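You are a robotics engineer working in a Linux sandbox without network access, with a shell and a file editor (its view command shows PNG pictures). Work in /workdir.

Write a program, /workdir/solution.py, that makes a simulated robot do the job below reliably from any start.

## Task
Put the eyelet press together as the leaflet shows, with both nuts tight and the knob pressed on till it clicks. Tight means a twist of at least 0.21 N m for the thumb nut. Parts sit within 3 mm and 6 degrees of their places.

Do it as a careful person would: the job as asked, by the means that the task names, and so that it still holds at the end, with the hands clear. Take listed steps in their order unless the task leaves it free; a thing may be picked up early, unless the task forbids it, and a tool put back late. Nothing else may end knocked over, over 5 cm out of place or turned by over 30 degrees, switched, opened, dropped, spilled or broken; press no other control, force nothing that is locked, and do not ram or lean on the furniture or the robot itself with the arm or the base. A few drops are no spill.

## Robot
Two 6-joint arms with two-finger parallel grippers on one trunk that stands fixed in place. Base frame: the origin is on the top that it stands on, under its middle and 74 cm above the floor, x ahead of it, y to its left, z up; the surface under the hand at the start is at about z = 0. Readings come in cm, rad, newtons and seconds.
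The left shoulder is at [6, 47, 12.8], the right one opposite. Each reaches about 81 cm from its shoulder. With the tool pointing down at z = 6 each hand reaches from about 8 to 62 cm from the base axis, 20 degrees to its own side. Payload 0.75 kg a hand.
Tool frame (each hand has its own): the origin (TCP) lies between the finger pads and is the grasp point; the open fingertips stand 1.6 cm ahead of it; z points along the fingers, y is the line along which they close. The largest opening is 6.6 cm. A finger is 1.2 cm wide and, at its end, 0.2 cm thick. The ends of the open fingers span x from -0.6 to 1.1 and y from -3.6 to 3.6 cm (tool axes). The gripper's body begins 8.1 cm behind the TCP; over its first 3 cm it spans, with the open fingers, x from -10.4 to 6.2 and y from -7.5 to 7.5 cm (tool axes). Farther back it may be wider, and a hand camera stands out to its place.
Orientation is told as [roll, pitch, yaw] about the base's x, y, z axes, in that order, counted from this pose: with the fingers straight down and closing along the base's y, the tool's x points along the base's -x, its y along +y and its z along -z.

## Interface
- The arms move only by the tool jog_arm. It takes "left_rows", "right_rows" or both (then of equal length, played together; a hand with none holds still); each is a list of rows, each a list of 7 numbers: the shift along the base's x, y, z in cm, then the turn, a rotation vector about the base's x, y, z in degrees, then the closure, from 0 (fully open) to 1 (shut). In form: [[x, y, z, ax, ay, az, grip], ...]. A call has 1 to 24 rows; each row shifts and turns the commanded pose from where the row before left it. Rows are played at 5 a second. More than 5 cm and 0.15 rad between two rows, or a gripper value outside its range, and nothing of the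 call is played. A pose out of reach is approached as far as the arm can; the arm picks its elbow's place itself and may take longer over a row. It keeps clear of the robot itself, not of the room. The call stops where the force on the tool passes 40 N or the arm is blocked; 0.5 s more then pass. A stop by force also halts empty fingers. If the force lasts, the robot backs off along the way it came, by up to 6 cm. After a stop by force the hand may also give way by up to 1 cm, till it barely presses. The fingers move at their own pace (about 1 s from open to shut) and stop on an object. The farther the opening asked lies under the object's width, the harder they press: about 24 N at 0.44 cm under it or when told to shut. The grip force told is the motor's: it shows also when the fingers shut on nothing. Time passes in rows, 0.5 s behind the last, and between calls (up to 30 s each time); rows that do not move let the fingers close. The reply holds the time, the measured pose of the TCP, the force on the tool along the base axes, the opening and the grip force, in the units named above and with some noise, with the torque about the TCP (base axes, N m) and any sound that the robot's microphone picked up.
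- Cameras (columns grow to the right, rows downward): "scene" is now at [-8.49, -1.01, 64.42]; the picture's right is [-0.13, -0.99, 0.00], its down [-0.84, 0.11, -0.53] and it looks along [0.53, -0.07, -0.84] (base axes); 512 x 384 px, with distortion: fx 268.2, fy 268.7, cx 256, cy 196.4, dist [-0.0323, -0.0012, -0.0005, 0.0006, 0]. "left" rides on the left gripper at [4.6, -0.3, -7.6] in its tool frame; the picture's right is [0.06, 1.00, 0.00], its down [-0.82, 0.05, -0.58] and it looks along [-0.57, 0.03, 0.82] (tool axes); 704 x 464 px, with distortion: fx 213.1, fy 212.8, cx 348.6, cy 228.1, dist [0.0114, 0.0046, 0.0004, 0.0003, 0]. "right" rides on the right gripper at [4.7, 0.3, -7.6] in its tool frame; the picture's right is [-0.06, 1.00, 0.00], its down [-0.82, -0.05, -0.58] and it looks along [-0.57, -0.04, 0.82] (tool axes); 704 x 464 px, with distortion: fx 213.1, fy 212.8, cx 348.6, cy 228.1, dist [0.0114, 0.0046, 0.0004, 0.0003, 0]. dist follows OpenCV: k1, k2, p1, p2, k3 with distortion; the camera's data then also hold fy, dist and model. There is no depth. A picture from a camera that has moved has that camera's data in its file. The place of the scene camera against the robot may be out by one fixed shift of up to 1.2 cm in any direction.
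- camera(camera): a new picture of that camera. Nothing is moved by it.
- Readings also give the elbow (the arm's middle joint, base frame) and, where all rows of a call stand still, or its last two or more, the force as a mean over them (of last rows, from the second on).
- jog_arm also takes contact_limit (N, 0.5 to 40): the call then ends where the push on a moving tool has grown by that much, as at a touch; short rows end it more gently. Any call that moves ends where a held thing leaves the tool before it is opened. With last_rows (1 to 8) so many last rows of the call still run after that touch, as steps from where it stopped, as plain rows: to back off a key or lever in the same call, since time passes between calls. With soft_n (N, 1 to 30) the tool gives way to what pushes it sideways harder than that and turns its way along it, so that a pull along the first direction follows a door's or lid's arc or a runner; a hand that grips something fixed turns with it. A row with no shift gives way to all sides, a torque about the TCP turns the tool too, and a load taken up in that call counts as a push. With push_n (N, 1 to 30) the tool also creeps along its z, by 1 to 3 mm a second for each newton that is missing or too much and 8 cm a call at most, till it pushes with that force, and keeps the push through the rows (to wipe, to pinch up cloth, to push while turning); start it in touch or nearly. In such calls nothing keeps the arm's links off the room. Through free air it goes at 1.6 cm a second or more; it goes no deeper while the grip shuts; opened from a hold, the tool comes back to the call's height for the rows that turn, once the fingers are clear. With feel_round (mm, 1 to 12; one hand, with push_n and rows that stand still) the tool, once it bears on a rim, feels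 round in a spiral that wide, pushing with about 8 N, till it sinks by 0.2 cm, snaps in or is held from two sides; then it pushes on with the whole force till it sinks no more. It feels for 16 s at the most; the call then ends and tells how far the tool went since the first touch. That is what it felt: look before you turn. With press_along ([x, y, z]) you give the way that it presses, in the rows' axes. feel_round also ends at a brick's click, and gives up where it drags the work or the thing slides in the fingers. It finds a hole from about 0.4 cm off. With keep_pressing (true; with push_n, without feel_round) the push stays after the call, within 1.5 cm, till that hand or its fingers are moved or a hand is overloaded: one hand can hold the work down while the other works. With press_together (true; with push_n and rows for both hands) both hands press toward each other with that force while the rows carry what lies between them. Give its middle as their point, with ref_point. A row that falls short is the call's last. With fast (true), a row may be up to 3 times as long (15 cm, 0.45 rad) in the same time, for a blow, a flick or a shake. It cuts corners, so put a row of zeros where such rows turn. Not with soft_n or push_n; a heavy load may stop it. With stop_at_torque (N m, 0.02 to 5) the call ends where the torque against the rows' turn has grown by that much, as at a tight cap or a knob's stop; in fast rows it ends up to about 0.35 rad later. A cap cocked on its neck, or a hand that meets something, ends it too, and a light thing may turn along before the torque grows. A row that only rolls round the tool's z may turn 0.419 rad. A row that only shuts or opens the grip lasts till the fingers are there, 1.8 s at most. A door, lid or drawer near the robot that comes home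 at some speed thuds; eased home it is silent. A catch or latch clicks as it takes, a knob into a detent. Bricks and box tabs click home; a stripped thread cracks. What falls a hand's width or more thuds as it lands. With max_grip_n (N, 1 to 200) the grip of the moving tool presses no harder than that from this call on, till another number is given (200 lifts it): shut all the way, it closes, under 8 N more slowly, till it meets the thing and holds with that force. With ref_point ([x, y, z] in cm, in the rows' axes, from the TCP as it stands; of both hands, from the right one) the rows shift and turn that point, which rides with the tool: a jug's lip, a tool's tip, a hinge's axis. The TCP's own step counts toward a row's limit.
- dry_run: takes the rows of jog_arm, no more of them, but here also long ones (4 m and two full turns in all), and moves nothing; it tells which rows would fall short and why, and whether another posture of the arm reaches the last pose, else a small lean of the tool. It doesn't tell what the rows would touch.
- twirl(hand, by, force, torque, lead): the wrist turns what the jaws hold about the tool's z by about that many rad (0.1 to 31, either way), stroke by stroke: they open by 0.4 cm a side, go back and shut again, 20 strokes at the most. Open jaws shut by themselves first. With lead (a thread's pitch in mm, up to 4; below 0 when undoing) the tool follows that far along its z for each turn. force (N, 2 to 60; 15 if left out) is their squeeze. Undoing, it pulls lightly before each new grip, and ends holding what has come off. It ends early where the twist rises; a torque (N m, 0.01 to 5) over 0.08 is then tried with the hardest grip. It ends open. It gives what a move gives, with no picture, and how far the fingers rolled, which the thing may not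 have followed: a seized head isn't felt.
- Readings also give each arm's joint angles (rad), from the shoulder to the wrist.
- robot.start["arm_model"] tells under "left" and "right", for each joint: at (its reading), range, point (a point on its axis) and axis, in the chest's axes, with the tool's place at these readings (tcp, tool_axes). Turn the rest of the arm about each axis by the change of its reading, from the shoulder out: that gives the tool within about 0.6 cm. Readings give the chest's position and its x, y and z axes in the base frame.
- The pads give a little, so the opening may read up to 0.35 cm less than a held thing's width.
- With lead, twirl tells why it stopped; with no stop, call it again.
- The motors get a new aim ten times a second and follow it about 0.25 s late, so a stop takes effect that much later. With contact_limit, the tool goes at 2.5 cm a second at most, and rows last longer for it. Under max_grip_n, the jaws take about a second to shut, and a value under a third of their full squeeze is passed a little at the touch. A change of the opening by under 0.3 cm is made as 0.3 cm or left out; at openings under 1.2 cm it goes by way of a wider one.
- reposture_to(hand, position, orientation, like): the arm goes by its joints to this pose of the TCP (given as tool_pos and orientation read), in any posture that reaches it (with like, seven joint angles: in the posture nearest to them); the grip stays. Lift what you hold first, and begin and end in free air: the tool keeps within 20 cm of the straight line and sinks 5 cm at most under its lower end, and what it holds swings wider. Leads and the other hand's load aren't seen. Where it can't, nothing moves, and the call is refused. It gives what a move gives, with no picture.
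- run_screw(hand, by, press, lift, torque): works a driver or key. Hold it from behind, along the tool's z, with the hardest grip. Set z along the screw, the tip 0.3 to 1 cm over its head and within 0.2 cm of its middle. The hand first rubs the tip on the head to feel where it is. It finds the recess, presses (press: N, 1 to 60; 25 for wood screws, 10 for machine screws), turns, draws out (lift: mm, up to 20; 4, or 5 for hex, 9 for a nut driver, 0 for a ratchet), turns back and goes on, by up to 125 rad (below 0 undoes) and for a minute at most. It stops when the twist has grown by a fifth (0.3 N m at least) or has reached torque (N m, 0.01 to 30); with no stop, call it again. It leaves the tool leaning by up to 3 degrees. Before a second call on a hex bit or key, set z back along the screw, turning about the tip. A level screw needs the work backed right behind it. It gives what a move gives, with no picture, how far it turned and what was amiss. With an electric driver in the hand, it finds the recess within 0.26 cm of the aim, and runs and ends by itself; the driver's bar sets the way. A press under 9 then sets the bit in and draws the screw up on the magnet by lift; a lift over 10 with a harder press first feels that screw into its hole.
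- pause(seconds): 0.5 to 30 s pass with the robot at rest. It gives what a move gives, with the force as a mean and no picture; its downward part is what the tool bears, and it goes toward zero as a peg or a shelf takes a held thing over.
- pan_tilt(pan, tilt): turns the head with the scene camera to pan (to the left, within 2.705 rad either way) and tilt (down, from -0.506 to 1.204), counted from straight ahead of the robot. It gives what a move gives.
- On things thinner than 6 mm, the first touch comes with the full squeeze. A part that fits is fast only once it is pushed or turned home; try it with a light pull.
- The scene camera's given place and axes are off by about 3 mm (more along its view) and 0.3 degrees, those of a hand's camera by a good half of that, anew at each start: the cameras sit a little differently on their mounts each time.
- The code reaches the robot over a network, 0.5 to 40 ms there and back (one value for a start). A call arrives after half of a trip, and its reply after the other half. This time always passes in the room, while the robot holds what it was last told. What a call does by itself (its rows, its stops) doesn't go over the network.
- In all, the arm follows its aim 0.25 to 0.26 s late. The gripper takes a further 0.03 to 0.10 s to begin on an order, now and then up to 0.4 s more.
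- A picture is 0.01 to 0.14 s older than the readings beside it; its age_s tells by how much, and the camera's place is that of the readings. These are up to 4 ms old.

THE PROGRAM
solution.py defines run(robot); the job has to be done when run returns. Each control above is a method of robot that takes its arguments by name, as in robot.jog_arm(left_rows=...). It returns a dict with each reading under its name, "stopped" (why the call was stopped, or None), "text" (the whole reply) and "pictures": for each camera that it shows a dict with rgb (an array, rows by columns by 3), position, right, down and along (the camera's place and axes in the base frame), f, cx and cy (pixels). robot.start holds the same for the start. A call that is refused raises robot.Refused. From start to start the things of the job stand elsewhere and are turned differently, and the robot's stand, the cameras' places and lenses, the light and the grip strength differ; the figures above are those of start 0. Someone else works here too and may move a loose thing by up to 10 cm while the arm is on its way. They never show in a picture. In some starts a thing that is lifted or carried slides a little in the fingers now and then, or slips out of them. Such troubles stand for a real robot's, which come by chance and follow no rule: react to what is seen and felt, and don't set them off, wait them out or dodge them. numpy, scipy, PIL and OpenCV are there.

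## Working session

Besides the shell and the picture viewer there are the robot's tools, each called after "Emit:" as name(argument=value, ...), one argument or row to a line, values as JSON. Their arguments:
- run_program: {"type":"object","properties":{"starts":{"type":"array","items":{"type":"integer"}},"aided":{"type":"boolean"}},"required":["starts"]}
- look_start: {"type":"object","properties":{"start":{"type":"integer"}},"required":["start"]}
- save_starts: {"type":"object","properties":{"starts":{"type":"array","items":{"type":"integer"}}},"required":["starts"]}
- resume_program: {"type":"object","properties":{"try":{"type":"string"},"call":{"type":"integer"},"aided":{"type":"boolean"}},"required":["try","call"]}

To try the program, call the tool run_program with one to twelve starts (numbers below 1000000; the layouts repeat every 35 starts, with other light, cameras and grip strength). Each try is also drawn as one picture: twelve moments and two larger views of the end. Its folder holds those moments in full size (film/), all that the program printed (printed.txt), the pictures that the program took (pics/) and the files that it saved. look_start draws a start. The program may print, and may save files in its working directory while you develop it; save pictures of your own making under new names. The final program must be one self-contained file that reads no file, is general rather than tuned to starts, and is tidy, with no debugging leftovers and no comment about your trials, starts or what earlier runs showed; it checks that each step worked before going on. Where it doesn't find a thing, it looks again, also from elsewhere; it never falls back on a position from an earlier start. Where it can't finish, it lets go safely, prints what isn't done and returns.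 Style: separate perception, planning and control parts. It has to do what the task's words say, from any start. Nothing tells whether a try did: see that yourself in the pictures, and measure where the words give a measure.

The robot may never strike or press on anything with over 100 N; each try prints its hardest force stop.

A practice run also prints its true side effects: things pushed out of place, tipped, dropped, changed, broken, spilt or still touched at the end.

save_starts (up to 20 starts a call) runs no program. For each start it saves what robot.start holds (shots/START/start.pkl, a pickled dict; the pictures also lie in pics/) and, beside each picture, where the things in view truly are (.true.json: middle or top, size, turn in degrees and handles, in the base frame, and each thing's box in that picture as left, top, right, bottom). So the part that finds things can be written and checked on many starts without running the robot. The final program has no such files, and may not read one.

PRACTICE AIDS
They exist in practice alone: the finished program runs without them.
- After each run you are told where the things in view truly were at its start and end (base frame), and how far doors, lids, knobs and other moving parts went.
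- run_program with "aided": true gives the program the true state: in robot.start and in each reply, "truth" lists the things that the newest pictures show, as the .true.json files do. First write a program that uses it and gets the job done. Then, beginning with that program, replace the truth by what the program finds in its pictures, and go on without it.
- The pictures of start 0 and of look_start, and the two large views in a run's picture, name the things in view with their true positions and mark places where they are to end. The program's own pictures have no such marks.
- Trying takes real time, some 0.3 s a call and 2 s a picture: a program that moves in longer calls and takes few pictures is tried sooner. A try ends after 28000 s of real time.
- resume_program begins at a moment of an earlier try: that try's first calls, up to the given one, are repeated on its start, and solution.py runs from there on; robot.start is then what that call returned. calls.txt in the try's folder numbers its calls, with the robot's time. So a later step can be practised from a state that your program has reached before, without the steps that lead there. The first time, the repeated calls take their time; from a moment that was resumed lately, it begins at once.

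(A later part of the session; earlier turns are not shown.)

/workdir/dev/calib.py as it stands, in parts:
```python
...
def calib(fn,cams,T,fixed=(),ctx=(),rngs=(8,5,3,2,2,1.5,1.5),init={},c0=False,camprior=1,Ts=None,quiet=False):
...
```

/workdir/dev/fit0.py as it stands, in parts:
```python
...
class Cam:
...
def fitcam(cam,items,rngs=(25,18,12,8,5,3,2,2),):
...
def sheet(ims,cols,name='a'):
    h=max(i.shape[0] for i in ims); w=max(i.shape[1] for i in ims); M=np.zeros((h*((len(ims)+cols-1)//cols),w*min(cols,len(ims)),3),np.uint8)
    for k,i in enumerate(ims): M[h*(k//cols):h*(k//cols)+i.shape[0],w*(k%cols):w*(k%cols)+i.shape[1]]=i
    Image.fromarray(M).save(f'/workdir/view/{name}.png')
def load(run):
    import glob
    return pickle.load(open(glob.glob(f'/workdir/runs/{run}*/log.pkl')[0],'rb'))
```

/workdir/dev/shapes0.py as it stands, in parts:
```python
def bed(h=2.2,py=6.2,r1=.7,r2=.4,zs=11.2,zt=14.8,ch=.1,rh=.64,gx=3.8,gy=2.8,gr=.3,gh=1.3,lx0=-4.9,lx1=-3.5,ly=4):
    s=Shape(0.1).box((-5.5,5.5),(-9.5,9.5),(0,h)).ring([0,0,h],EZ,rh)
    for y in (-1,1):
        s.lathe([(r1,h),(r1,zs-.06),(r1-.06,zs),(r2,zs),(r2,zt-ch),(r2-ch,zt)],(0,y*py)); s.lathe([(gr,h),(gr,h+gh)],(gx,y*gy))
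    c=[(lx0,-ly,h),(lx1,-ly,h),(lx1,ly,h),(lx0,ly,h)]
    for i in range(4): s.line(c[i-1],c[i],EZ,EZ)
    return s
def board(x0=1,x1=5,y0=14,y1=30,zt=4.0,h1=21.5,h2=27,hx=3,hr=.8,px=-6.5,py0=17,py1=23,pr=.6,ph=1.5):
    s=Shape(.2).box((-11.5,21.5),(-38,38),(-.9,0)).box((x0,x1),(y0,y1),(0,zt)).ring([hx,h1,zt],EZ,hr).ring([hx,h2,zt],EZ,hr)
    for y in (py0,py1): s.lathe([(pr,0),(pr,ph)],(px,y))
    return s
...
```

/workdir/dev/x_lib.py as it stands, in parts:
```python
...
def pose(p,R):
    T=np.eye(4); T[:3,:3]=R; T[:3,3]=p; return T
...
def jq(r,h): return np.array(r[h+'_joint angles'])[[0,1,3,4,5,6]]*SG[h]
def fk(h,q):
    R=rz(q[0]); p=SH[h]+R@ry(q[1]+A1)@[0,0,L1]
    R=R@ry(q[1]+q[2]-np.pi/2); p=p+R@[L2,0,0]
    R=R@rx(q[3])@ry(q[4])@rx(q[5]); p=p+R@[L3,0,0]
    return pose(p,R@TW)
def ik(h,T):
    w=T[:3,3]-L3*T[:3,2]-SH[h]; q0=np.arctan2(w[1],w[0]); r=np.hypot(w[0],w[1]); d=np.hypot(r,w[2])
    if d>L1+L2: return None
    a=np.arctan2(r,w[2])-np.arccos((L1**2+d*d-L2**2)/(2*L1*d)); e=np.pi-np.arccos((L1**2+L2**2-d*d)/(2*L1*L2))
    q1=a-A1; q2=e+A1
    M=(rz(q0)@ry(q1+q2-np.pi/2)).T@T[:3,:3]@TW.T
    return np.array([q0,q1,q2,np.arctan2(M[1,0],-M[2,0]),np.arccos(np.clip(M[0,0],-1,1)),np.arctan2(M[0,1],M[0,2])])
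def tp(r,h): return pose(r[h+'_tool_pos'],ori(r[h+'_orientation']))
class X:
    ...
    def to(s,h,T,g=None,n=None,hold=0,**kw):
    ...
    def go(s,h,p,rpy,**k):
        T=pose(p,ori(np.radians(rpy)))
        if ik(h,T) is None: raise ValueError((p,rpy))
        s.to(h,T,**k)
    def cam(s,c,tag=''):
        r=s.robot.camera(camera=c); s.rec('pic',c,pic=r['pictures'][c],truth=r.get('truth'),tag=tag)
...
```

View /workdir/view/a.png

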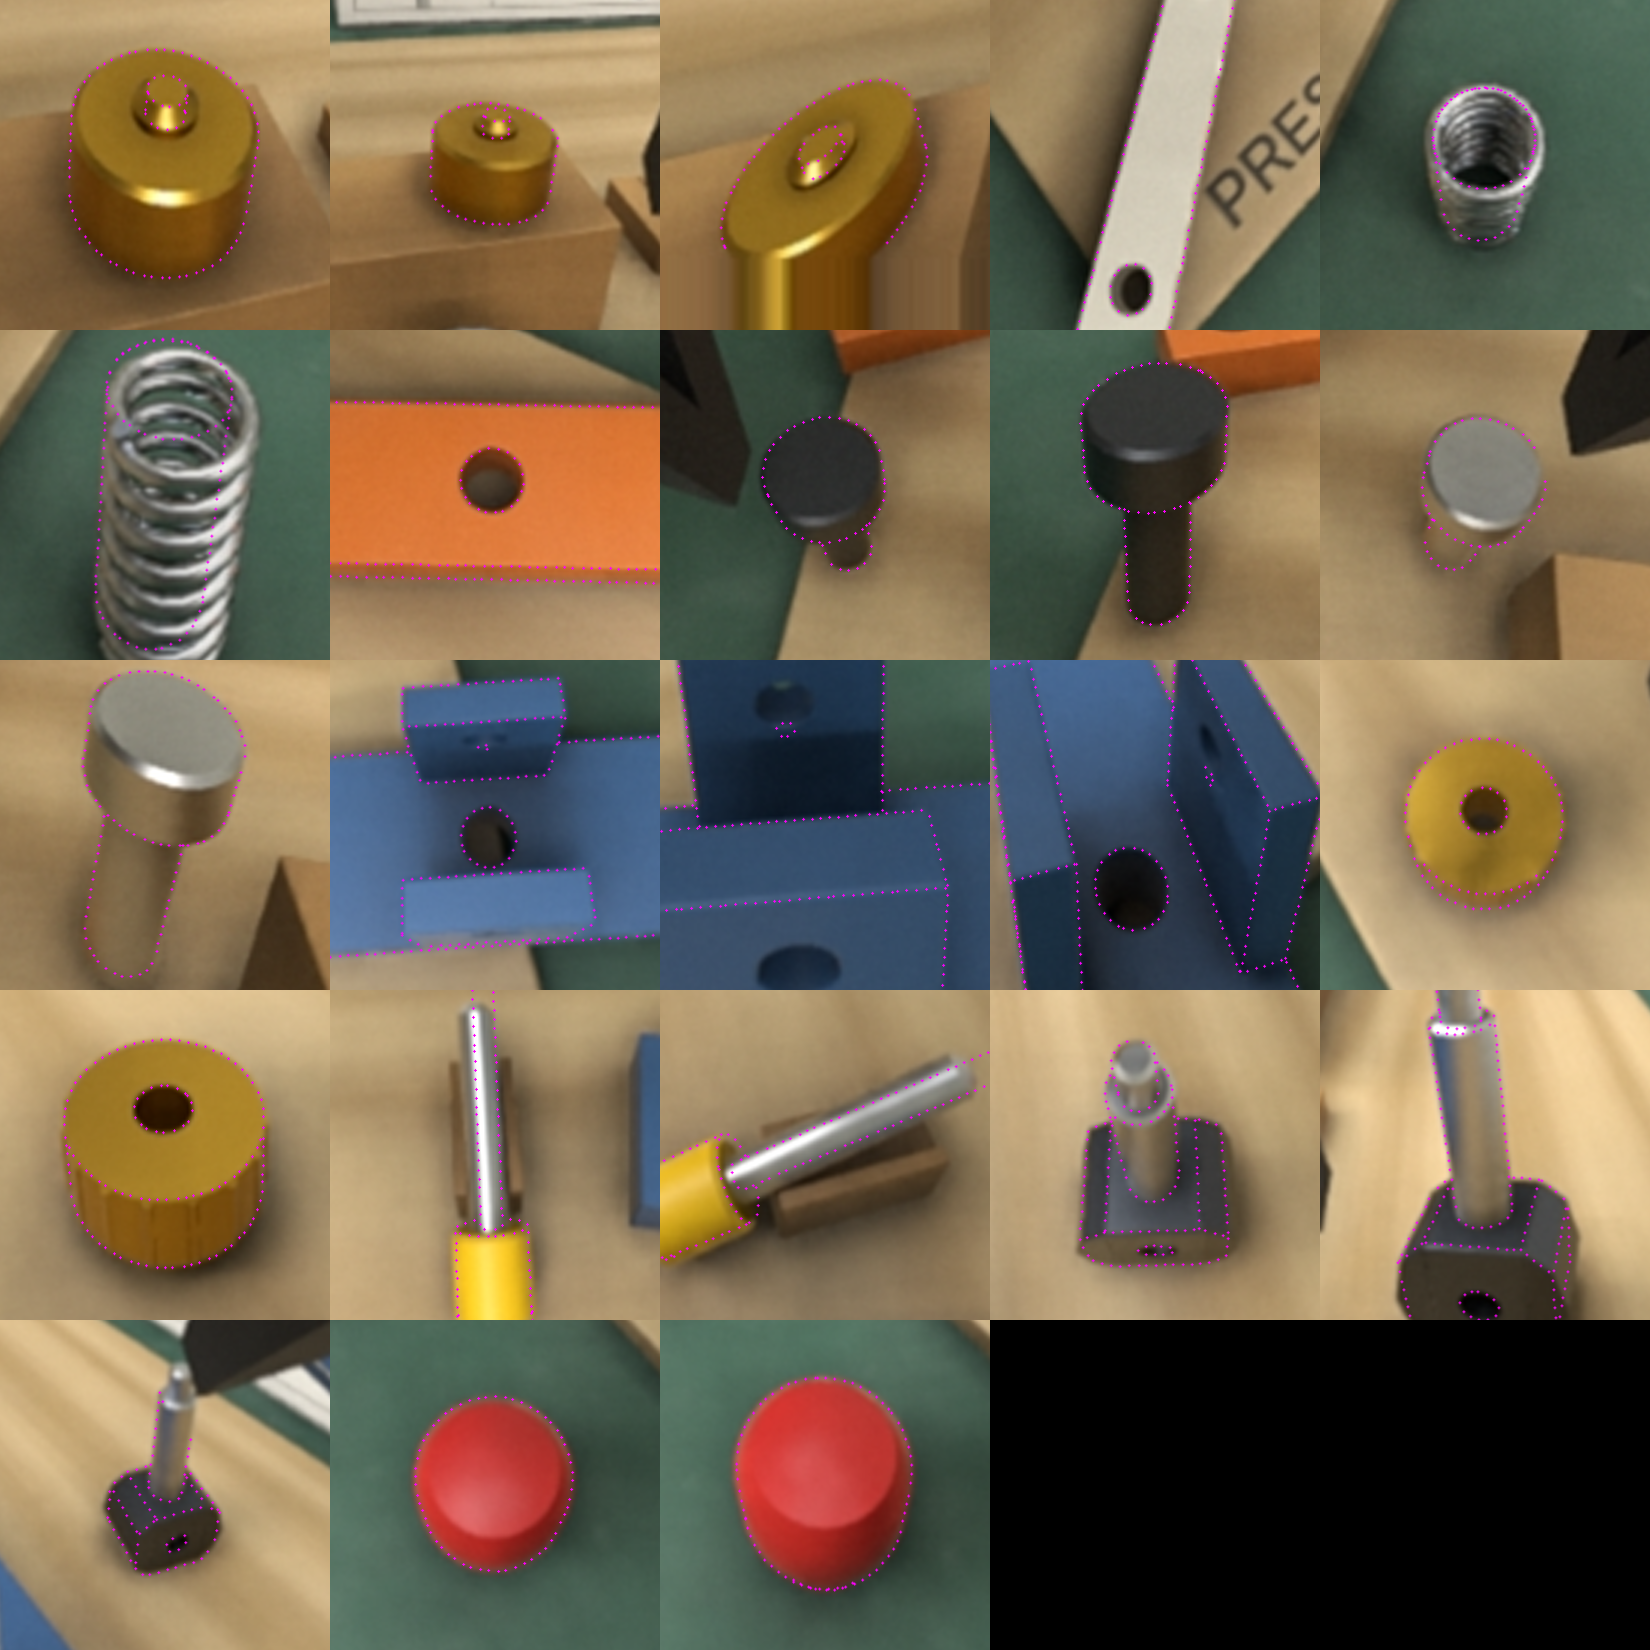

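```bash
cd /workdir && cat > dev/x2.py <<'E'
def main(x):
    L,R='left','right'
    x.go(L,[24,12,22],[0,-10,-50]); x.go(L,[25,-1,20],[0,-10,-50],hold=2); x.cam(L,'j')
    q=ik(L,x.cmd[L])
    for j in range(6):
        st=0.004 if j<3 else 0.008
        for d in [1]*6+[-1]*12+[1]*6:
            q[j]+=d*st; x.to(L,fk(L,q),n=1); x.log[-1]['j']=j
            if abs(abs(q[j]-ik(L,x.log[2]['cmd'][L])[j])-6*st)<1e-4 or abs(q[j]-ik(L,x.log[2]['cmd'][L])[j])<1e-4: x.cam(L,'j%d'%j)
    x.go(L,[22,0,25],[0,0,-90]); x.go(R,[22,-16,30],[0,-55,90])
    for g in (0,0.25,0.5,0.75,0.9,1):
        x.to(L,x.cmd[L],g=g,hold=5); x.cam(L,'fing'); print(g,x.r['left_opening'],x.r['left_grip_force'])
        if g in(0,0.75): x.cam(R,'side')
    x.go(L,[22,0,25],[0,0,0],g=0.5,hold=3); x.cam(R,'side')
    x.go(R,[22,-22,36],[0,-55,90]); x.cam(R,'side')
    for g in (0.25,0.5,0.75,0.9,1):
        x.to(R,x.cmd[R],g=g,hold=5); x.cam(R,'fing')
E
cat dev/x_lib.py dev/x2.py > solution.py
```

```text
(no output)
```

Emit:
run_program(
  starts=[0],
  aided=true,
)

```text
start 0: the program ran to its end; ended at 143 s after 201 calls; force stops 0; side effects: none; picture: runs/008_start0/film.png
truly, at the start (base frame, cm): bottom die middle [27.0, 13.0, 5.2], turned -90.0 degrees; edge guide middle [15.3, 32.3, 1.8], turned -54.0 degrees; return spring middle [21.7, 14.9, 3.2], turned 108.0 degrees; return spring middle [8.5, 18.6, 2.3], turned 45.0 degrees; ram bar middle [41.3, 28.5, 1.7], turned -64.0 degrees; top die middle [30.9, 33.9, 3.2], turned 144.0 degrees; press head middle [27.9, -40.6, 4.0], turned 79.0 degrees; plunger middle [29.8, 28.9, 3.4], turned 144.0 degrees; cam lever middle [36.1, -3.3, 5.5], turned 162.0 degrees; pivot pin middle [28.6, -29.0, 3.1], turned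 -92.0 degrees; thumb nut middle [15.4, -26.5, 1.7], turned 1.0 degrees; thumb nut middle [7.7, -24.0, 0.8], turned -30.0 degrees; lever knob middle [7.1, -31.8, 1.8], turned 28.0 degrees; packing card middle [52.5, 74.8, 6.4], turned 0.0 degrees; roll of pouch cloth middle [50.4, -75.0, 4.2], turned -180.0 degrees; packing card middle [52.5, 78.4, 6.4], turned 0.0 degrees
truly, at the end (base frame, cm): bottom die middle [27.0, 13.0, 5.2], turned -90.0 degrees; edge guide middle [15.3, 32.3, 1.8], turned -54.0 degrees; return spring middle [21.7, 14.9, 3.2], turned 108.0 degrees; return spring middle [8.5, 18.6, 2.3], turned 45.0 degrees; ram bar middle [41.3, 28.5, 1.7], turned -64.0 degrees; top die middle [30.9, 33.9, 3.2], turned 144.0 degrees; press head middle [27.9, -40.6, 4.0], turned 79.0 degrees; plunger middle [29.8, 28.9, 3.4], turned 144.0 degrees; cam lever middle [36.1, -3.3, 5.5], turned 162.0 degrees; pivot pin middle [28.6, -29.0, 3.1], turned -92.0 degrees; thumb nut middle [15.4, -26.5, 1.7], turned 1.0 degrees; thumb nut middle [7.7, -24.0, 0.8], turned -30.0 degrees; lever knob middle [7.1, -31.8, 1.8], turned 28.0 degrees; press bed middle [24.0, -3.0, 8.3], turned -90.0 degrees; press kit board middle [29.0, -3.0, 2.5], turned -90.0 degrees; press leaflet middle [57.7, -7.1, 13.3], turned -92.0 degrees
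0 6.61 0.0
0.25 5.0 0.0
0.5 3.29 0.1
0.75 1.69 0.0
0.9 0.59 0.0
1 0.0 19.1
```

```bash
cd /workdir && cat > dev/t4.py <<'E'
exec(open('/workdir/dev/x_lib.py').read());exec(open('/workdir/dev/calib.py').read()); exec(open('/workdir/dev/shapes0.py').read())
np.set_printoptions(suppress=True,linewidth=200)
log=load('008'); B=pose([24,-3,.9]); L='left'
q0=ik(L,log[2]['cmd'][L]); print(q0)
for j in range(6):
    es=[e for e in log if e.get('j')==j]
    print(j,'cmd ',np.array([round((ik(L,e['cmd'][L])-q0)[j]*1e3) for e in es]))
    print(j,'meas',np.array([round((jq(e['r'],L)-q0)[j]*1e3) for e in es]))
    print(j,'ikm ',np.array([round((ik(L,tp(e['r'],L))-q0)[j]*1e3,1) for e in es]))
bo=board(1.2,4.8,13.5,30.5,4,22,28,3,.72,-6.1,17,23.5,.6,1.0)
for e in log:
    if e['kind']=='pic' and e['tag'][0]=='j':
        c=Cam(e['pic']); q=fitcam(c,[(bed(),B),(bo,B)]); Tr=tp(e['r'],L); Tt=c.T@inv(c.read)@Tr
        g=gap(Tr,Tt); print(e['tag'],(1e3*(jq(e['r'],L)-q0)).round(0),'true-read tcp',g[:3].round(2),(g[3:]/DEG).round(2),'joint',(1e3*(ik(L,Tt)-ik(L,Tr))).round(0),'fk-read',(fk(L,jq(e['r'],L))-Tr)[:3,3].round(2),e['r']['left_ft_force'])
sheet([e['pic']['rgb'][::-1,::-1] for e in log if e['kind']=='pic' and e['tag']=='side']+[e['pic']['rgb'][::-1,::-1] for e in log if e['kind']=='pic' and e['tag']=='fing'][2:6:2],2)
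E
time python3 dev/t4.py
```

```text
[-1.21657188  0.45138564  1.03565866  0.05877321  1.49018522 -0.34381461]
0 cmd  [  4   8  12  16  20  24  20  16  12   8   4   0  -4  -8 -12 -16 -20 -24 -20 -16 -12  -8  -4   0]
0 meas [  1   1   4   6   9  18  18  18  16  13   9   4   1  -1  -8 -12 -17 -19 -20 -20 -19 -17 -10  -8]
0 ikm  [  0.6   0.1   4.1   4.8   9.2  18.   18.3  17.9  15.8  11.    8.8   3.    0.3  -2.6  -7.9 -11.6 -18.4 -19.4 -21.2 -20.4 -19.6 -17.5 -10.9  -9.6]
1 cmd  [  4   8  12  16  20  24  20  16  12   8   4   0  -4  -8 -12 -16 -20 -24 -20 -16 -12  -8  -4   0]
1 meas [ 3  3 12 12 15 15 17 17 17 17 17 17 17  8  8  8 -2 -2 -2 -2 -2 -2 -2 -2]
1 ikm  [ 1.   2.7  8.5  9.5 14.5 15.8 16.  15.4 17.3 17.  16.6 17.2 16.   6.   6.8  7.4 -2.1 -3.7 -3.7 -3.  -3.7 -3.1 -3.6 -3.3]
2 cmd  [  4   8  12  16  20  24  20  16  12   8   4   0  -4  -8 -12 -16 -20 -24 -20 -16 -12  -8  -4   0]
2 meas [20 22 29 29 29 32 32 32 32 29 18 13  9  8  8  2  2  1  1  1  1  1  1  2]
2 ikm  [18.8 22.1 28.  28.6 28.4 31.5 30.9 33.4 31.4 27.5 18.5 10.2 10.9  7.4  8.7  2.1  2.8  2.4  2.1 -1.9 -1.3  0.4  1.   3.3]
3 cmd  [  8  16  24  32  40  48  40  32  24  16   8   0  -8 -16 -24 -32 -40 -48 -40 -32 -24 -16  -8   0]
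3 meas [ 11  20  25  32  40  44  49  37  35  28  18   7  -3  -3 -14 -21 -31 -42 -36 -31 -26 -10  -8   4]
3 ikm  [ 12.1  20.1  25.2  30.7  39.7  45.3  49.7  38.4  35.7  29.4  19.1   7.8  -2.1  -3.5 -13.2 -20.9 -31.4 -40.  -36.7 -30.2 -25.7  -8.9  -9.    3.7]
4 cmd  [  8  16  24  32  40  48  40  32  24  16   8   0  -8 -16 -24 -32 -40 -48 -40 -32 -24 -16  -8   0]
4 meas [ -3   4  11  21  30  39  41  35  21  13  11  -1 -13 -19 -34 -34 -54 -52 -52 -47 -38 -29 -24 -17]
4 ikm  [ -3.5   4.9  12.5  20.1  29.3  39.7  39.5  35.4  22.2  12.   10.6   0.9 -13.4 -19.5 -36.1 -35.6 -51.7 -51.8 -51.5 -47.7 -36.9 -26.9 -23.5 -15.7]
5 cmd  [  8  16  24  32  40  48  40  32  24  16   8   0  -8 -16 -24 -32 -40 -48 -40 -32 -24 -16  -8   0]
5 meas [  2  12  18  25  30  44  44  37  32  18  16   4  -5 -10 -21 -28 -33 -47 -42 -35 -30 -23 -14  -9]
5 ikm  [  0.5  10.8  17.3  26.1  28.   41.5  41.6  35.1  30.7  17.3  15.4   1.1  -5.4 -12.8 -21.9 -26.7 -35.  -46.8 -43.2 -35.9 -30.6 -22.6 -16.4  -9.1]
j [  1. -23.  62.   6. -27.  -2.] true-read tcp [-0.13  0.3  -0.03] [-0.81  1.49  3.1 ] joint [  8. -14.  23. -22. -10. -48.] fk-read [ 0.01  0.03 -0.11] [-2.0, 6.4, -2.5]
j0 [18. -4. 25.  4. -8. -2.] true-read tcp [-0.12  0.29 -0.04] [-0.84  1.45  3.07] joint [  8. -15.  25. -22. -12. -48.] fk-read [-0.02 -0.02 -0.06] [-1.2, 5.1, -2.5]
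j0 [ 4.  1. 16.  6. -5. -2.] true-read tcp [-0.14  0.28 -0.03] [-0.79  1.49  3.08] joint [  8. -14.  23. -22. -10. -48.] fk-read [ 0.03 -0.    0.01] [-0.7, 3.1, -0.6]
j0 [-19.   3.  13.   7.  -6.  -2.] true-read tcp [-0.11  0.29 -0.02] [-0.77  1.54  3.08] joint [  9. -14.  22. -22. -10. -48.] fk-read [ 0.01  0.   -0.1 ] [0.9, -2.3, 0.2]
j0 [-8.  3. 15.  6. -1.  2.] true-read tcp [-0.13  0.31 -0.04] [-0.75  1.52  3.09] joint [  8. -15.  25. -22. -10. -48.] fk-read [ 0.06  0.06 -0.11] [-1.1, 3.2, 0.0]
j1 [ -8.  15.  15.   6. -15.  -0.] true-read tcp [-0.12  0.28 -0.03] [-0.8   1.48  3.09] joint [  8. -14.  24. -22. -11. -48.] fk-read [-0.03 -0.   -0.01] [0.3, -1.9, 1.4]
j1 [-6. 17. 15.  7. -5. -2.] true-read tcp [-0.11  0.3  -0.03] [-0.78  1.45  3.1 ] joint [  9. -14.  24. -22. -11. -48.] fk-read [ 0.    0.02 -0.06] [0.0, -2.0, -0.3]
j1 [-6. -2. 13.  7. -6. -2.] true-read tcp [-0.13  0.27 -0.03] [-0.78  1.53  3.05] joint [  8. -14.  22. -22. -10. -48.] fk-read [ 0.01 -0.01 -0.04] [0.8, -2.8, -0.8]
j1 [ -5.  -2.  16.   6. -12.  -2.] true-read tcp [-0.12  0.28 -0.02] [-0.85  1.51  3.06] joint [  8. -15.  23. -22. -11. -48.] fk-read [-0.01 -0.   -0.08] [-0.5, -0.1, 0.2]
j2 [-5. -2. 32.  4. -6. -2.] true-read tcp [-0.12  0.28 -0.02] [-0.79  1.46  3.09] joint [  8. -14.  22. -22. -10. -48.] fk-read [-0.02  0.01 -0.06] [-0.3, 1.5, 1.0]
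j2 [-3.  1. 13.  6.  1. -2.] true-read tcp [-0.13  0.28 -0.02] [-0.79  1.49  3.07] joint [  8. -14.  23. -22. -10. -48.] fk-read [ 0.05  0.03 -0.05] [-3.1, 6.5, -2.2]
j2 [-3.  3.  1.  6. -6. -0.] true-read tcp [-0.12  0.29 -0.03] [-0.8   1.54  3.04] joint [  8. -14.  24. -22. -10. -48.] fk-read [ 0.02 -0.   -0.11] [-2.6, 3.7, -1.7]
j2 [-3.  3.  2.  7. -3. -0.] true-read tcp [-0.14  0.3  -0.04] [-0.82  1.52  3.05] joint [  8. -15.  26. -22. -12. -48.] fk-read [ 0.04 -0.04 -0.03] [1.2, -0.3, 0.3]
j3 [-3.  3.  8. 44. -5.  2.] true-read tcp [-0.12  0.29 -0.05] [-0.9   1.46  3.03] joint [  8. -14.  23. -22. -10. -48.] fk-read [-0.01 -0.03 -0.05] [0.5, -1.4, 1.3]
j3 [ -3.   3.  13.   7. -10.  -0.] true-read tcp [-0.13  0.28 -0.05] [-0.81  1.49  3.04] joint [  8. -14.  24. -22. -11. -48.] fk-read [-0.01 -0.01 -0.05] [-0.1, -1.5, 0.9]
j3 [ -3.   3.   9. -42.  -5.  -0.] true-read tcp [-0.1   0.29 -0.02] [-0.67  1.56  3.09] joint [  9. -14.  24. -22. -11. -47.] fk-read [-0.01 -0.02 -0.06] [-0.7, 0.5, -0.9]
j3 [ -3.   3.  16.   4. -10.   2.] true-read tcp [-0.11  0.29 -0.  ] [-0.79  1.51  3.07] joint [  9. -14.  22. -22.  -9. -47.] fk-read [-0.03 -0.02 -0.03] [0.8, -1.8, 1.0]
j4 [-1.  3. 16.  4. 39.  2.] true-read tcp [-0.13  0.3  -0.04] [-0.73  1.38  3.09] joint [  8. -15.  24. -22. -11. -48.] fk-read [ 0.02  0.02 -0.05] [-0.3, 1.5, -0.6]
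j4 [-1.  3. 11.  7. -1.  2.] true-read tcp [-0.13  0.29 -0.04] [-0.79  1.47  3.07] joint [  8. -14.  24. -22. -11. -48.] fk-read [ 0.06  0.01 -0.02] [-1.1, 2.8, -1.5]
j4 [ -3.   3.  16.   6. -52.   2.] true-read tcp [-0.15  0.35 -0.03] [-0.71  1.66  3.06] joint [  8. -15.  25. -22.  -8. -48.] fk-read [-0.02 -0.03 -0.03] [0.9, 0.0, 0.5]
j4 [ -1.   3.  20.   6. -17.   2.] true-read tcp [-0.14  0.29 -0.04] [-0.81  1.52  3.07] joint [  8. -15.  24. -22. -11. -48.] fk-read [ 0.05  0.03 -0.02] [0.9, -2.0, 0.7]
j5 [-1.  3. 20.  6. -6. 44.] true-read tcp [-0.15  0.27 -0.02] [-0.81  1.5   3.08] joint [  8. -14.  23. -22. -10. -48.] fk-read [ 0.06  0.06 -0.09] [-1.2, 1.6, -0.9]
j5 [-1.  3. 20.  2. -8.  4.] true-read tcp [-0.16  0.26 -0.04] [-0.8   1.53  3.02] joint [  8. -14.  23. -23. -11. -47.] fk-read [ 0.04  0.04 -0.07] [-1.0, 0.6, -0.3]
j5 [ -1.   3.  18.   6.  -5. -47.] true-read tcp [-0.16  0.27 -0.04] [-0.79  1.47  3.07] joint [  7. -14.  24. -22. -11. -49.] fk-read [ 0.07  0.01 -0.03] [-0.9, 3.6, -2.5]
j5 [ -1.   3.  18.   4. -13.  -9.] true-read tcp [-0.15  0.29 -0.04] [-0.8   1.49  3.08] joint [  8. -15.  25. -22. -11. -49.] fk-read [ 0.03  0.01 -0.09] [1.9, -2.5, 0.5]
real	0m4.023s
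user	0m4.032s
sys	0m0.116s
```

View /workdir/view/a.png

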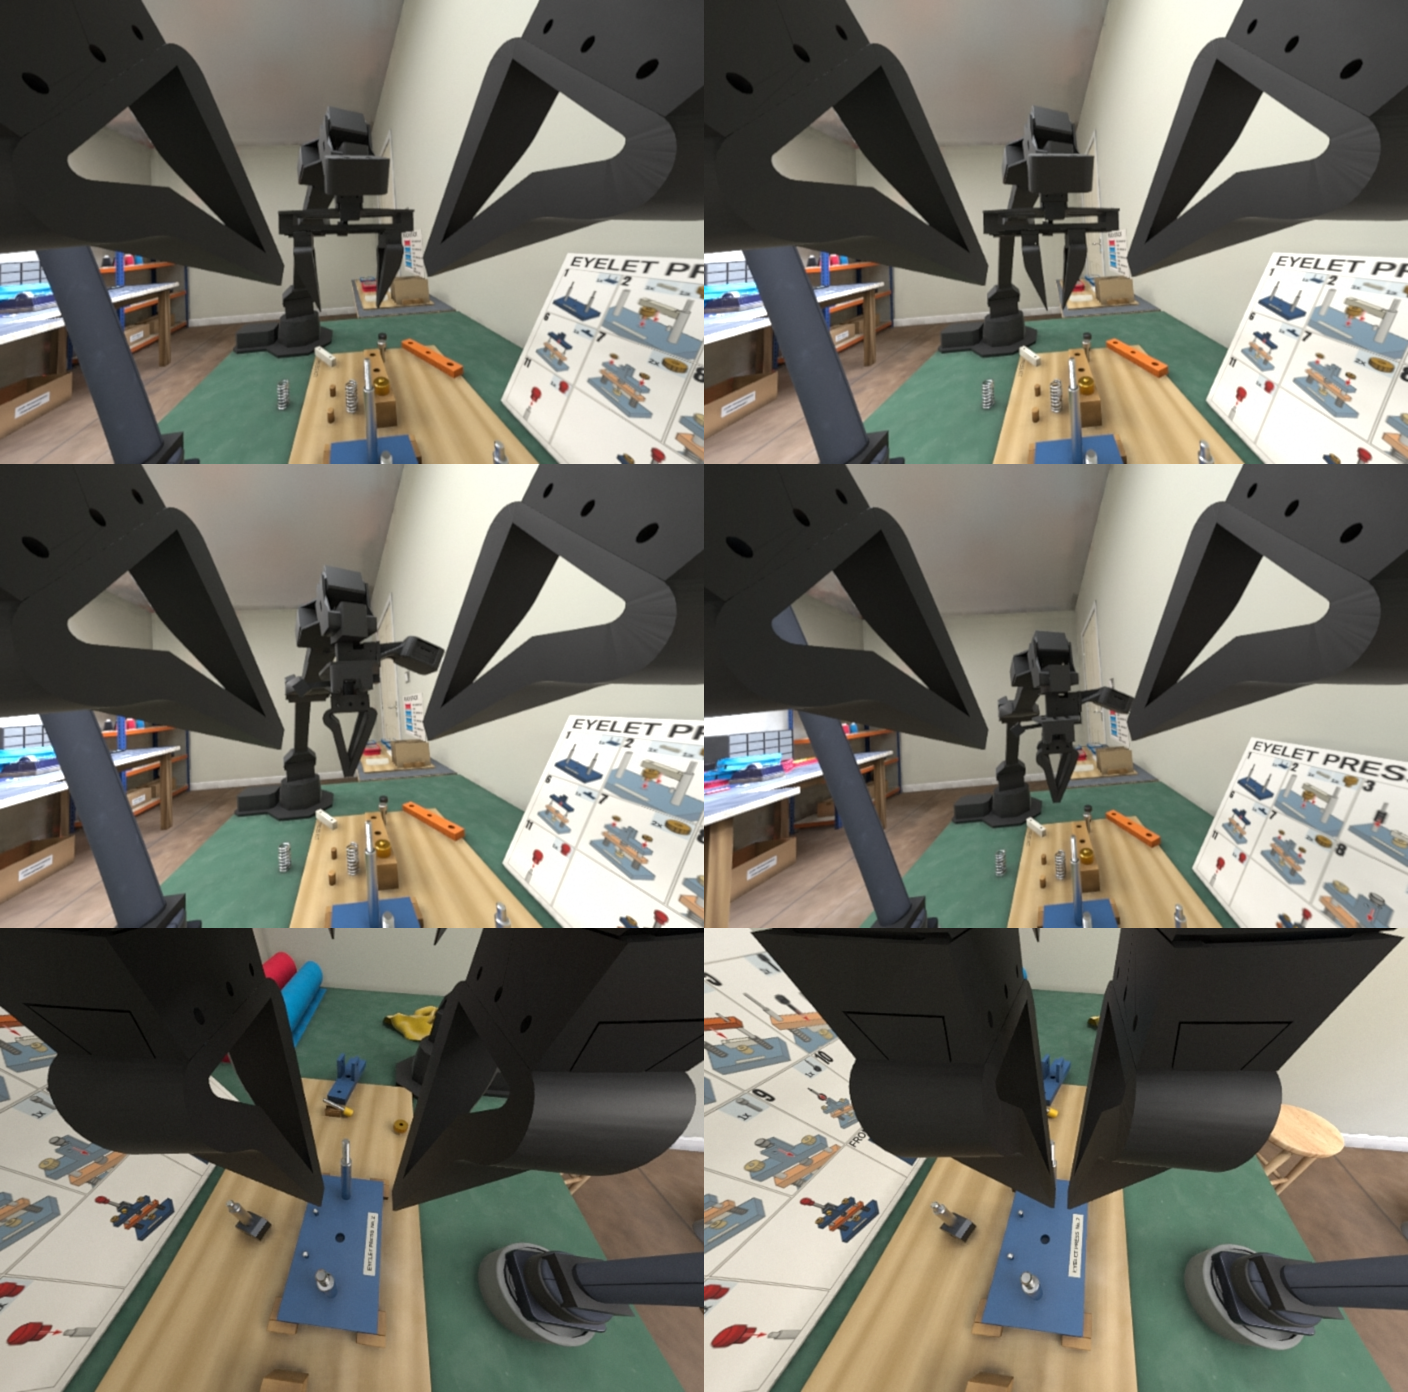

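```bash
cd /workdir && cat > dev/t5.py <<'E'
exec(open('/workdir/dev/x_lib.py').read());exec(open('/workdir/dev/calib.py').read())
np.set_printoptions(suppress=True,linewidth=200)
log=load('008'); L='left'; C=log[2]['cmd'][L]
for e in [e for e in log if e['kind']=='move'][24:76]:
    T=tp(e['r'],L); print(e['r']['time_s'],(gap(C,e['cmd'][L])[:3]*10).round(1),(gap(C,T)[:3]*10).round(1),'err',(gap(e['cmd'][L],T)[:3]*10).round(1),(gap(e['cmd'][L],T)[3:]*1e3).round(0))
E
python3 dev/t5.py
cat > dev/x3.py <<'E'
def main(x):
    np.set_printoptions(suppress=True,linewidth=200)
    L,R='left','right'
    def show(tag,G):
        T=tp(x.r,L); print(tag,x.r['time_s'],'cmd',((x.cmd[L]-G)[:3,3]*10).round(1),'meas',((T-G)[:3,3]*10).round(1),(Rot.from_matrix(T[:3,:3]@G[:3,:3].T).as_rotvec()*1e3).round(0),'q',((jq(x.r,L)-ik(L,G))*1e3).round(0),x.r['left_ft_force'])
    x.go(L,[24,12,24],[0,-25,-60]); x.go(L,[25,2,20],[0,-25,-60]); G=x.cmd[L].copy(); show('arrive',G)
    for i in range(4): x.to(L,x.cmd[L],n=1); show('zero',G)
    for i in range(2): x.to(L,x.cmd[L],n=10); show('zero10',G)
    for i in range(2): x.r=x.robot.pause(seconds=2); show('pause',G)
    for ax in range(3):
        for d in [1]*5+[-1]*10+[1]*5:
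            T=x.cmd[L].copy(); T[ax,3]+=0.1*d; x.to(L,T,n=1); show('ax%d'%ax,G)
E
cat dev/x_lib.py dev/x3.py > solution.py
```

```text
21.7 [-1.9 -0.8  0. ] [-4.7 -0.9 -5. ] err [-2.8 -0.1 -5. ] [ 9. -2. -7.]
22.6 [-0.  0.  0.] [-4.3  0.4 -5.2] err [-4.3  0.4 -5.2] [16.  0. -9.]
23.3 [ 0.1 -0.3 -2.1] [-3.5 -0.7 -4.9] err [-3.6 -0.4 -2.8] [ 5. -6. -9.]
24.0 [ 0.2 -0.5 -4.1] [-3.1 -1.  -5.2] err [-3.3 -0.5 -1.1] [ 1. -7. -9.]
24.8 [ 0.3 -0.8 -6.2] [-3.7 -0.4 -9.6] err [-4.   0.4 -3.4] [ 8. -3. -9.]
25.5 [ 0.4 -1.  -8.3] [-2.9 -1.3 -9.6] err [-3.3 -0.3 -1.3] [-0. -5. -9.]
26.2 [  0.5  -1.3 -10.3] [ -2.9  -1.6 -11.6] err [-3.4 -0.3 -1.3] [ 1. -6. -6.]
26.9 [  0.5  -1.5 -12.4] [ -2.2  -2.3 -12. ] err [-2.7 -0.8  0.4] [-5. -9. -6.]
27.7 [  0.5  -1.3 -10.3] [ -2.3  -1.3 -13. ] err [-2.8 -0.  -2.7] [ 4. -6. -7.]
28.4 [ 0.4 -1.  -8.3] [ -2.8  -0.2 -13.2] err [-3.2  0.8 -4.9] [12. -3. -6.]
29.2 [ 0.3 -0.8 -6.2] [ -2.5   0.  -13.1] err [-2.8  0.8 -6.9] [19. -2. -5.]
29.9 [ 0.2 -0.5 -4.1] [ -2.   -1.3 -12.9] err [-2.2 -0.8 -8.8] [16. -4. -7.]
30.6 [ 0.1 -0.3 -2.1] [ -2.   -1.  -12.9] err [ -2.1  -0.7 -10.8] [21. -2. -7.]
31.3 [-0.  0.  0.] [ -2.   -0.3 -12.8] err [ -2.   -0.3 -12.8] [27.  2. -4.]
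32.1 [-0.1  0.3  2.1] [ -2.4   0.4 -12.9] err [ -2.3   0.1 -15. ] [34.  3. -3.]
32.8 [-0.2  0.6  4.1] [-1.8 -0.8 -8.1] err [ -1.6  -1.4 -12.2] [19. -1. -4.]
33.5 [-0.3  0.8  6.2] [-2.2  0.2 -8.1] err [ -1.9  -0.6 -14.3] [28.  3. -3.]
34.3 [-0.4  1.1  8.2] [-2.5  1.1 -7.9] err [ -2.1  -0.  -16.1] [37.  6. -3.]
35.0 [-0.5  1.4 10.3] [-2.1 -0.3 -2.5] err [ -1.6  -1.7 -12.8] [22.  1. -3.]
35.7 [-0.7  1.8 12.4] [-2.3  0.6 -2.5] err [ -1.6  -1.2 -14.9] [28.  4. -4.]
36.5 [-0.5  1.4 10.3] [-2.3  0.6 -2.3] err [ -1.8  -0.8 -12.6] [24.  3. -4.]
37.2 [-0.4  1.1  8.2] [-1.8 -0.5 -2. ] err [ -1.4  -1.6 -10.2] [16. -0. -4.]
38.1 [-0.3  0.8  6.2] [-2.2  0.1 -2.8] err [-1.9 -0.7 -9. ] [14.  2. -7.]
38.8 [-0.2  0.6  4.1] [-1.4 -0.4 -2.8] err [-1.2 -1.  -6.9] [ 8. -3. -4.]
39.5 [-0.1  0.3  2.1] [-2.1  1.  -3.1] err [-2.   0.7 -5.2] [11. -2. -4.]
40.2 [-0.  0.  0.] [-1.6  0.  -2.9] err [-1.6 -0.  -2.9] [ 2. -5. -2.]
41.0 [-0.2  0.6 -1.3] [-1.6  0.4 -3.9] err [-1.4 -0.2 -2.6] [-0. -5. -2.]
41.7 [-0.5  1.3 -2.6] [-1.8  1.5 -5.1] err [-1.3  0.2 -2.5] [ 2. -6. -2.]
42.4 [-0.7  2.  -4. ] [-1.9  1.8 -6.8] err [-1.2 -0.2 -2.8] [ 0. -6. -4.]
43.2 [-1.   2.6 -5.3] [-2.1  3.  -7. ] err [-1.1  0.4 -1.7] [ 2. -7. -3.]
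43.9 [-1.2  3.3 -6.6] [-1.9  2.6 -7. ] err [-0.7 -0.7 -0.4] [-3. -9. -3.]
44.6 [-1.5  4.  -7.9] [-3.2  3.5 -8.6] err [-1.7 -0.5 -0.7] [-1. -3. -4.]
45.4 [-1.2  3.3 -6.6] [-3.2  4.5 -8.8] err [-2.   1.2 -2.2] [ 8. -0. -3.]
46.1 [-1.   2.6 -5.3] [-2.6  3.1 -8.8] err [-1.6  0.5 -3.5] [ 4. -4. -4.]
46.8 [-0.7  2.  -4. ] [-2.8  3.6 -8.9] err [-2.1  1.6 -4.9] [11. -1. -3.]
47.6 [-0.5  1.3 -2.6] [-2.5  3.3 -7.8] err [-2.   2.  -5.2] [14. -1. -3.]
48.3 [-0.2  0.6 -1.3] [-2.2  2.9 -5.6] err [-2.   2.3 -4.3] [16. -0. -1.]
49.0 [-0.  0.  0.] [-1.8  1.8 -4.2] err [-1.8  1.8 -4.2] [16.  0. -2.]
49.8 [ 0.2 -0.6  1.3] [-1.4  1.4 -3.1] err [-1.6  2.  -4.4] [15. -2. -2.]
50.5 [ 0.5 -1.3  2.7] [-0.7 -0.6 -2.7] err [-1.2  0.7 -5.4] [11. -3. -2.]
51.2 [ 0.7 -1.9  4. ] [-0.7 -0.4 -2.7] err [-1.4  1.5 -6.7] [15. -2. -2.]
52.0 [ 0.9 -2.5  5.3] [-0.6 -0.3 -0.9] err [-1.5  2.2 -6.2] [18. -1. -2.]
52.7 [ 1.2 -3.2  6.7] [-0.3 -1.5 -0.6] err [-1.5  1.7 -7.3] [15. -0. -3.]
53.4 [ 1.4 -3.8  8. ] [-0.3 -1.3 -0.4] err [-1.7  2.5 -8.4] [20. -0. -2.]
54.2 [ 1.2 -3.2  6.7] [-0.2 -1.4 -0.3] err [-1.4  1.8 -7. ] [15. -0. -3.]
54.9 [ 0.9 -2.5  5.3] [ 0.3 -2.7 -0.2] err [-0.6 -0.2 -5.5] [ 7. -3. -3.]
55.6 [ 0.7 -1.9  4. ] [-0.2 -1.6 -0.4] err [-0.9  0.3 -4.4] [ 9. -4. -2.]
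56.4 [ 0.5 -1.3  2.7] [-0.3 -0.9 -0.7] err [-0.8  0.4 -3.4] [ 8. -3. -2.]
57.1 [ 0.2 -0.6  1.3] [-0.1 -1.4 -0.7] err [-0.3 -0.8 -2. ] [ 2. -7. -2.]
57.8 [-0.  0.  0.] [-0.6 -0.1 -1.6] err [-0.6 -0.1 -1.6] [ 5. -5. -2.]
58.6 [1.5 0.6 0.1] [ 0.6 -0.6 -2.7] err [-0.9 -1.2 -2.8] [-0. -4. -4.]
59.3 [3.  1.1 0.2] [ 1.9  1.1 -3.1] err [-1.1 -0.  -3.3] [ 7. -2. -3.]
```

Emit:
run_program(
  starts=[0],
  aided=true,
)

```text
start 0: the program ran to its end; ended at 61 s after 70 calls; force stops 0; side effects: none; picture: runs/009_start0/film.png
truly, at the start (base frame, cm): bottom die middle [27.0, 13.0, 5.2], turned -90.0 degrees; edge guide middle [15.3, 32.3, 1.8], turned -54.0 degrees; return spring middle [21.7, 14.9, 3.2], turned 108.0 degrees; return spring middle [8.5, 18.6, 2.3], turned 45.0 degrees; ram bar middle [41.3, 28.5, 1.7], turned -64.0 degrees; top die middle [30.9, 33.9, 3.2], turned 144.0 degrees; press head middle [27.9, -40.6, 4.0], turned 79.0 degrees; plunger middle [29.8, 28.9, 3.4], turned 144.0 degrees; cam lever middle [36.1, -3.3, 5.5], turned 162.0 degrees; pivot pin middle [28.6, -29.0, 3.1], turned -92.0 degrees; thumb nut middle [15.4, -26.5, 1.7], turned 1.0 degrees; thumb nut middle [7.7, -24.0, 0.8], turned -30.0 degrees; lever knob middle [7.1, -31.8, 1.8], turned 28.0 degrees; packing card middle [52.5, 74.8, 6.4], turned 0.0 degrees; roll of pouch cloth middle [50.4, -75.0, 4.2], turned -180.0 degrees; packing card middle [52.5, 78.4, 6.4], turned 0.0 degrees
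truly, at the end (base frame, cm): bottom die middle [27.0, 13.0, 5.2], turned -90.0 degrees; edge guide middle [15.3, 32.3, 1.8], turned -54.0 degrees; return spring middle [21.7, 14.9, 3.2], turned 108.0 degrees; return spring middle [8.5, 18.6, 2.3], turned 45.0 degrees; ram bar middle [41.3, 28.5, 1.7], turned -64.0 degrees; top die middle [30.9, 33.9, 3.2], turned 144.0 degrees; press head middle [27.9, -40.6, 4.0], turned 79.0 degrees; plunger middle [29.8, 28.9, 3.4], turned 144.0 degrees; cam lever middle [36.1, -3.3, 5.5], turned 162.0 degrees; pivot pin middle [28.6, -29.0, 3.1], turned -92.0 degrees; thumb nut middle [15.4, -26.5, 1.7], turned 1.0 degrees; thumb nut middle [7.7, -24.0, 0.8], turned -30.0 degrees; lever knob middle [7.1, -31.8, 1.8], turned 28.0 degrees; press bed middle [24.0, -3.0, 8.3], turned -90.0 degrees; press kit board middle [29.0, -3.0, 2.5], turned -90.0 degrees; press leaflet middle [57.7, -7.1, 13.3], turned -92.0 degrees
4.] [-0.8, 2.3, -0.4]
ax1 44.6 cmd [ 0. -2.  0.] meas [ 0.1 -0.7 -4.9] [9. 0. 0.] q [-2. 11.  2.  5. -1. -4.] [-0.2, -0.4, -1.2]
ax1 45.4 cmd [ 0. -1.  0.] meas [ 0.2 -0.7 -4.9] [9. 0. 0.] q [-2. 11.  2.  5. -1. -4.] [0.9, -1.8, 0.8]
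ax1 46.1 cmd [0. 0. 0.] meas [ 0.1 -0.6 -5.3] [9. 0. 0.] q [-2. 11.  3.  5. -3. -4.] [1.0, -3.8, 1.2]
ax2 46.8 cmd [0. 0. 1.] meas [-0.1 -0.4 -5.6] [11.  1.  0.] q [-2.  9.  3.  5. -1. -4.] [0.2, -2.6, 0.8]
ax2 47.5 cmd [0. 0. 2.] meas [-0.1 -0.3 -5.6] [11.  1.  0.] q [-2.  9.  3.  5. -1. -4.] [1.6, -1.5, 0.6]
ax2 48.2 cmd [0. 0. 3.] meas [-0.2  0.1 -5.8] [14.  1.  1.] q [-2.  9.  3.  5.  1. -4.] [-0.1, -2.1, -0.6]
ax2 49.0 cmd [0. 0. 4.] meas [-0.6  1.2 -6.1] [18.  3.  1.] q [-2.  9.  3.  5.  6. -4.] [-0.3, -1.0, -0.6]
ax2 49.7 cmd [0. 0. 5.] meas [-1.   2.  -6.5] [23.  6.  1.] q [-2.  9.  3.  5. 11. -4.] [0.4, 0.4, -0.9]
ax2 50.4 cmd [0. 0. 4.] meas [-1.   2.1 -6.3] [24.  5.  2.] q [-2.  9.  3.  5. 11. -4.] [-0.3, 0.7, -0.7]
ax2 51.1 cmd [0. 0. 3.] meas [-0.6  1.2 -5.7] [18.  3.  1.] q [-2.  9.  3.  5.  8. -4.] [0.1, -1.6, 0.0]
ax2 51.9 cmd [0. 0. 2.] meas [-0.5  0.9 -5.5] [16.  2.  1.] q [-2.  9.  3.  5.  4. -4.] [0.5, -1.7, 0.1]
ax2 52.7 cmd [0. 0. 1.] meas [-0.1  0.3 -5.1] [13.  2.  0.] q [-2.  9.  3.  5.  2. -4.] [0.3, -1.0, 1.4]
ax2 53.4 cmd [0. 0. 0.] meas [ 0.  0. -5.] [11.  1.  0.] q [-2.  9.  3.  5. -1. -4.] [0.4, -3.3, 0.8]
ax2 54.1 cmd [ 0.  0. -1.] meas [ 0.  -0.6 -5.2] [ 9. -0.  0.] q [-2.  9.  5.  5. -4. -4.] [0.9, -2.2, 1.7]
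ax2 54.9 cmd [ 0.  0. -2.] meas [ 0.1 -0.4 -5.8] [ 9. -0.  0.] q [-2.  9.  7.  5. -6. -4.] [2.1, -2.7, 1.1]
ax2 55.6 cmd [ 0.  0. -3.] meas [ 0.1 -0.7 -6.3] [ 7. -1.  0.] q [ -2.   9.   9.   5. -11.  -4.] [1.0, -2.0, 2.3]
ax2 56.3 cmd [ 0.  0. -4.] meas [-0.1 -0.7 -6.4] [ 5. -2.  0.] q [ -2.   9.  10.   5. -13.  -4.] [1.4, -2.8, 1.3]
ax2 57.0 cmd [ 0.  0. -5.] meas [ 0.1 -0.6 -7.3] [ 5. -2.  0.] q [ -2.   9.  14.   5. -17.  -4.] [0.9, -1.8, 1.4]
ax2 57.8 cmd [ 0.  0. -4.] meas [ 0.  -0.5 -7.8] [ 5. -2.  0.] q [ -2.   9.  16.   5. -18.  -4.] [0.6, -1.3, 0.2]
ax2 58.5 cmd [ 0.  0. -3.] meas [-0.3  0.5 -8.4] [9. 0. 0.] q [ -2.   9.  16.   5. -13.  -4.] [0.4, -1.0, 0.5]
ax2 59.2 cmd [ 0.  0. -2.] meas [-0.4  0.8 -8.6] [13.  2.  0.] q [ -2.   8.  16.   5. -10.  -4.] [0.6, -0.9, 0.4]
ax2 60.0 cmd [ 0.  0. -1.] meas [-0.7  1.3 -8.7] [16.  2.  1.] q [-2.  8. 16.  5. -6. -4.] [-0.5, 0.6, -1.0]
ax2 60.7 cmd [0. 0. 0.] meas [-0.7  1.3 -8.6] [16.  2.  1.] q [-2.  8. 14.  5. -6. -4.] [0.0, -1.4, -0.9]
```

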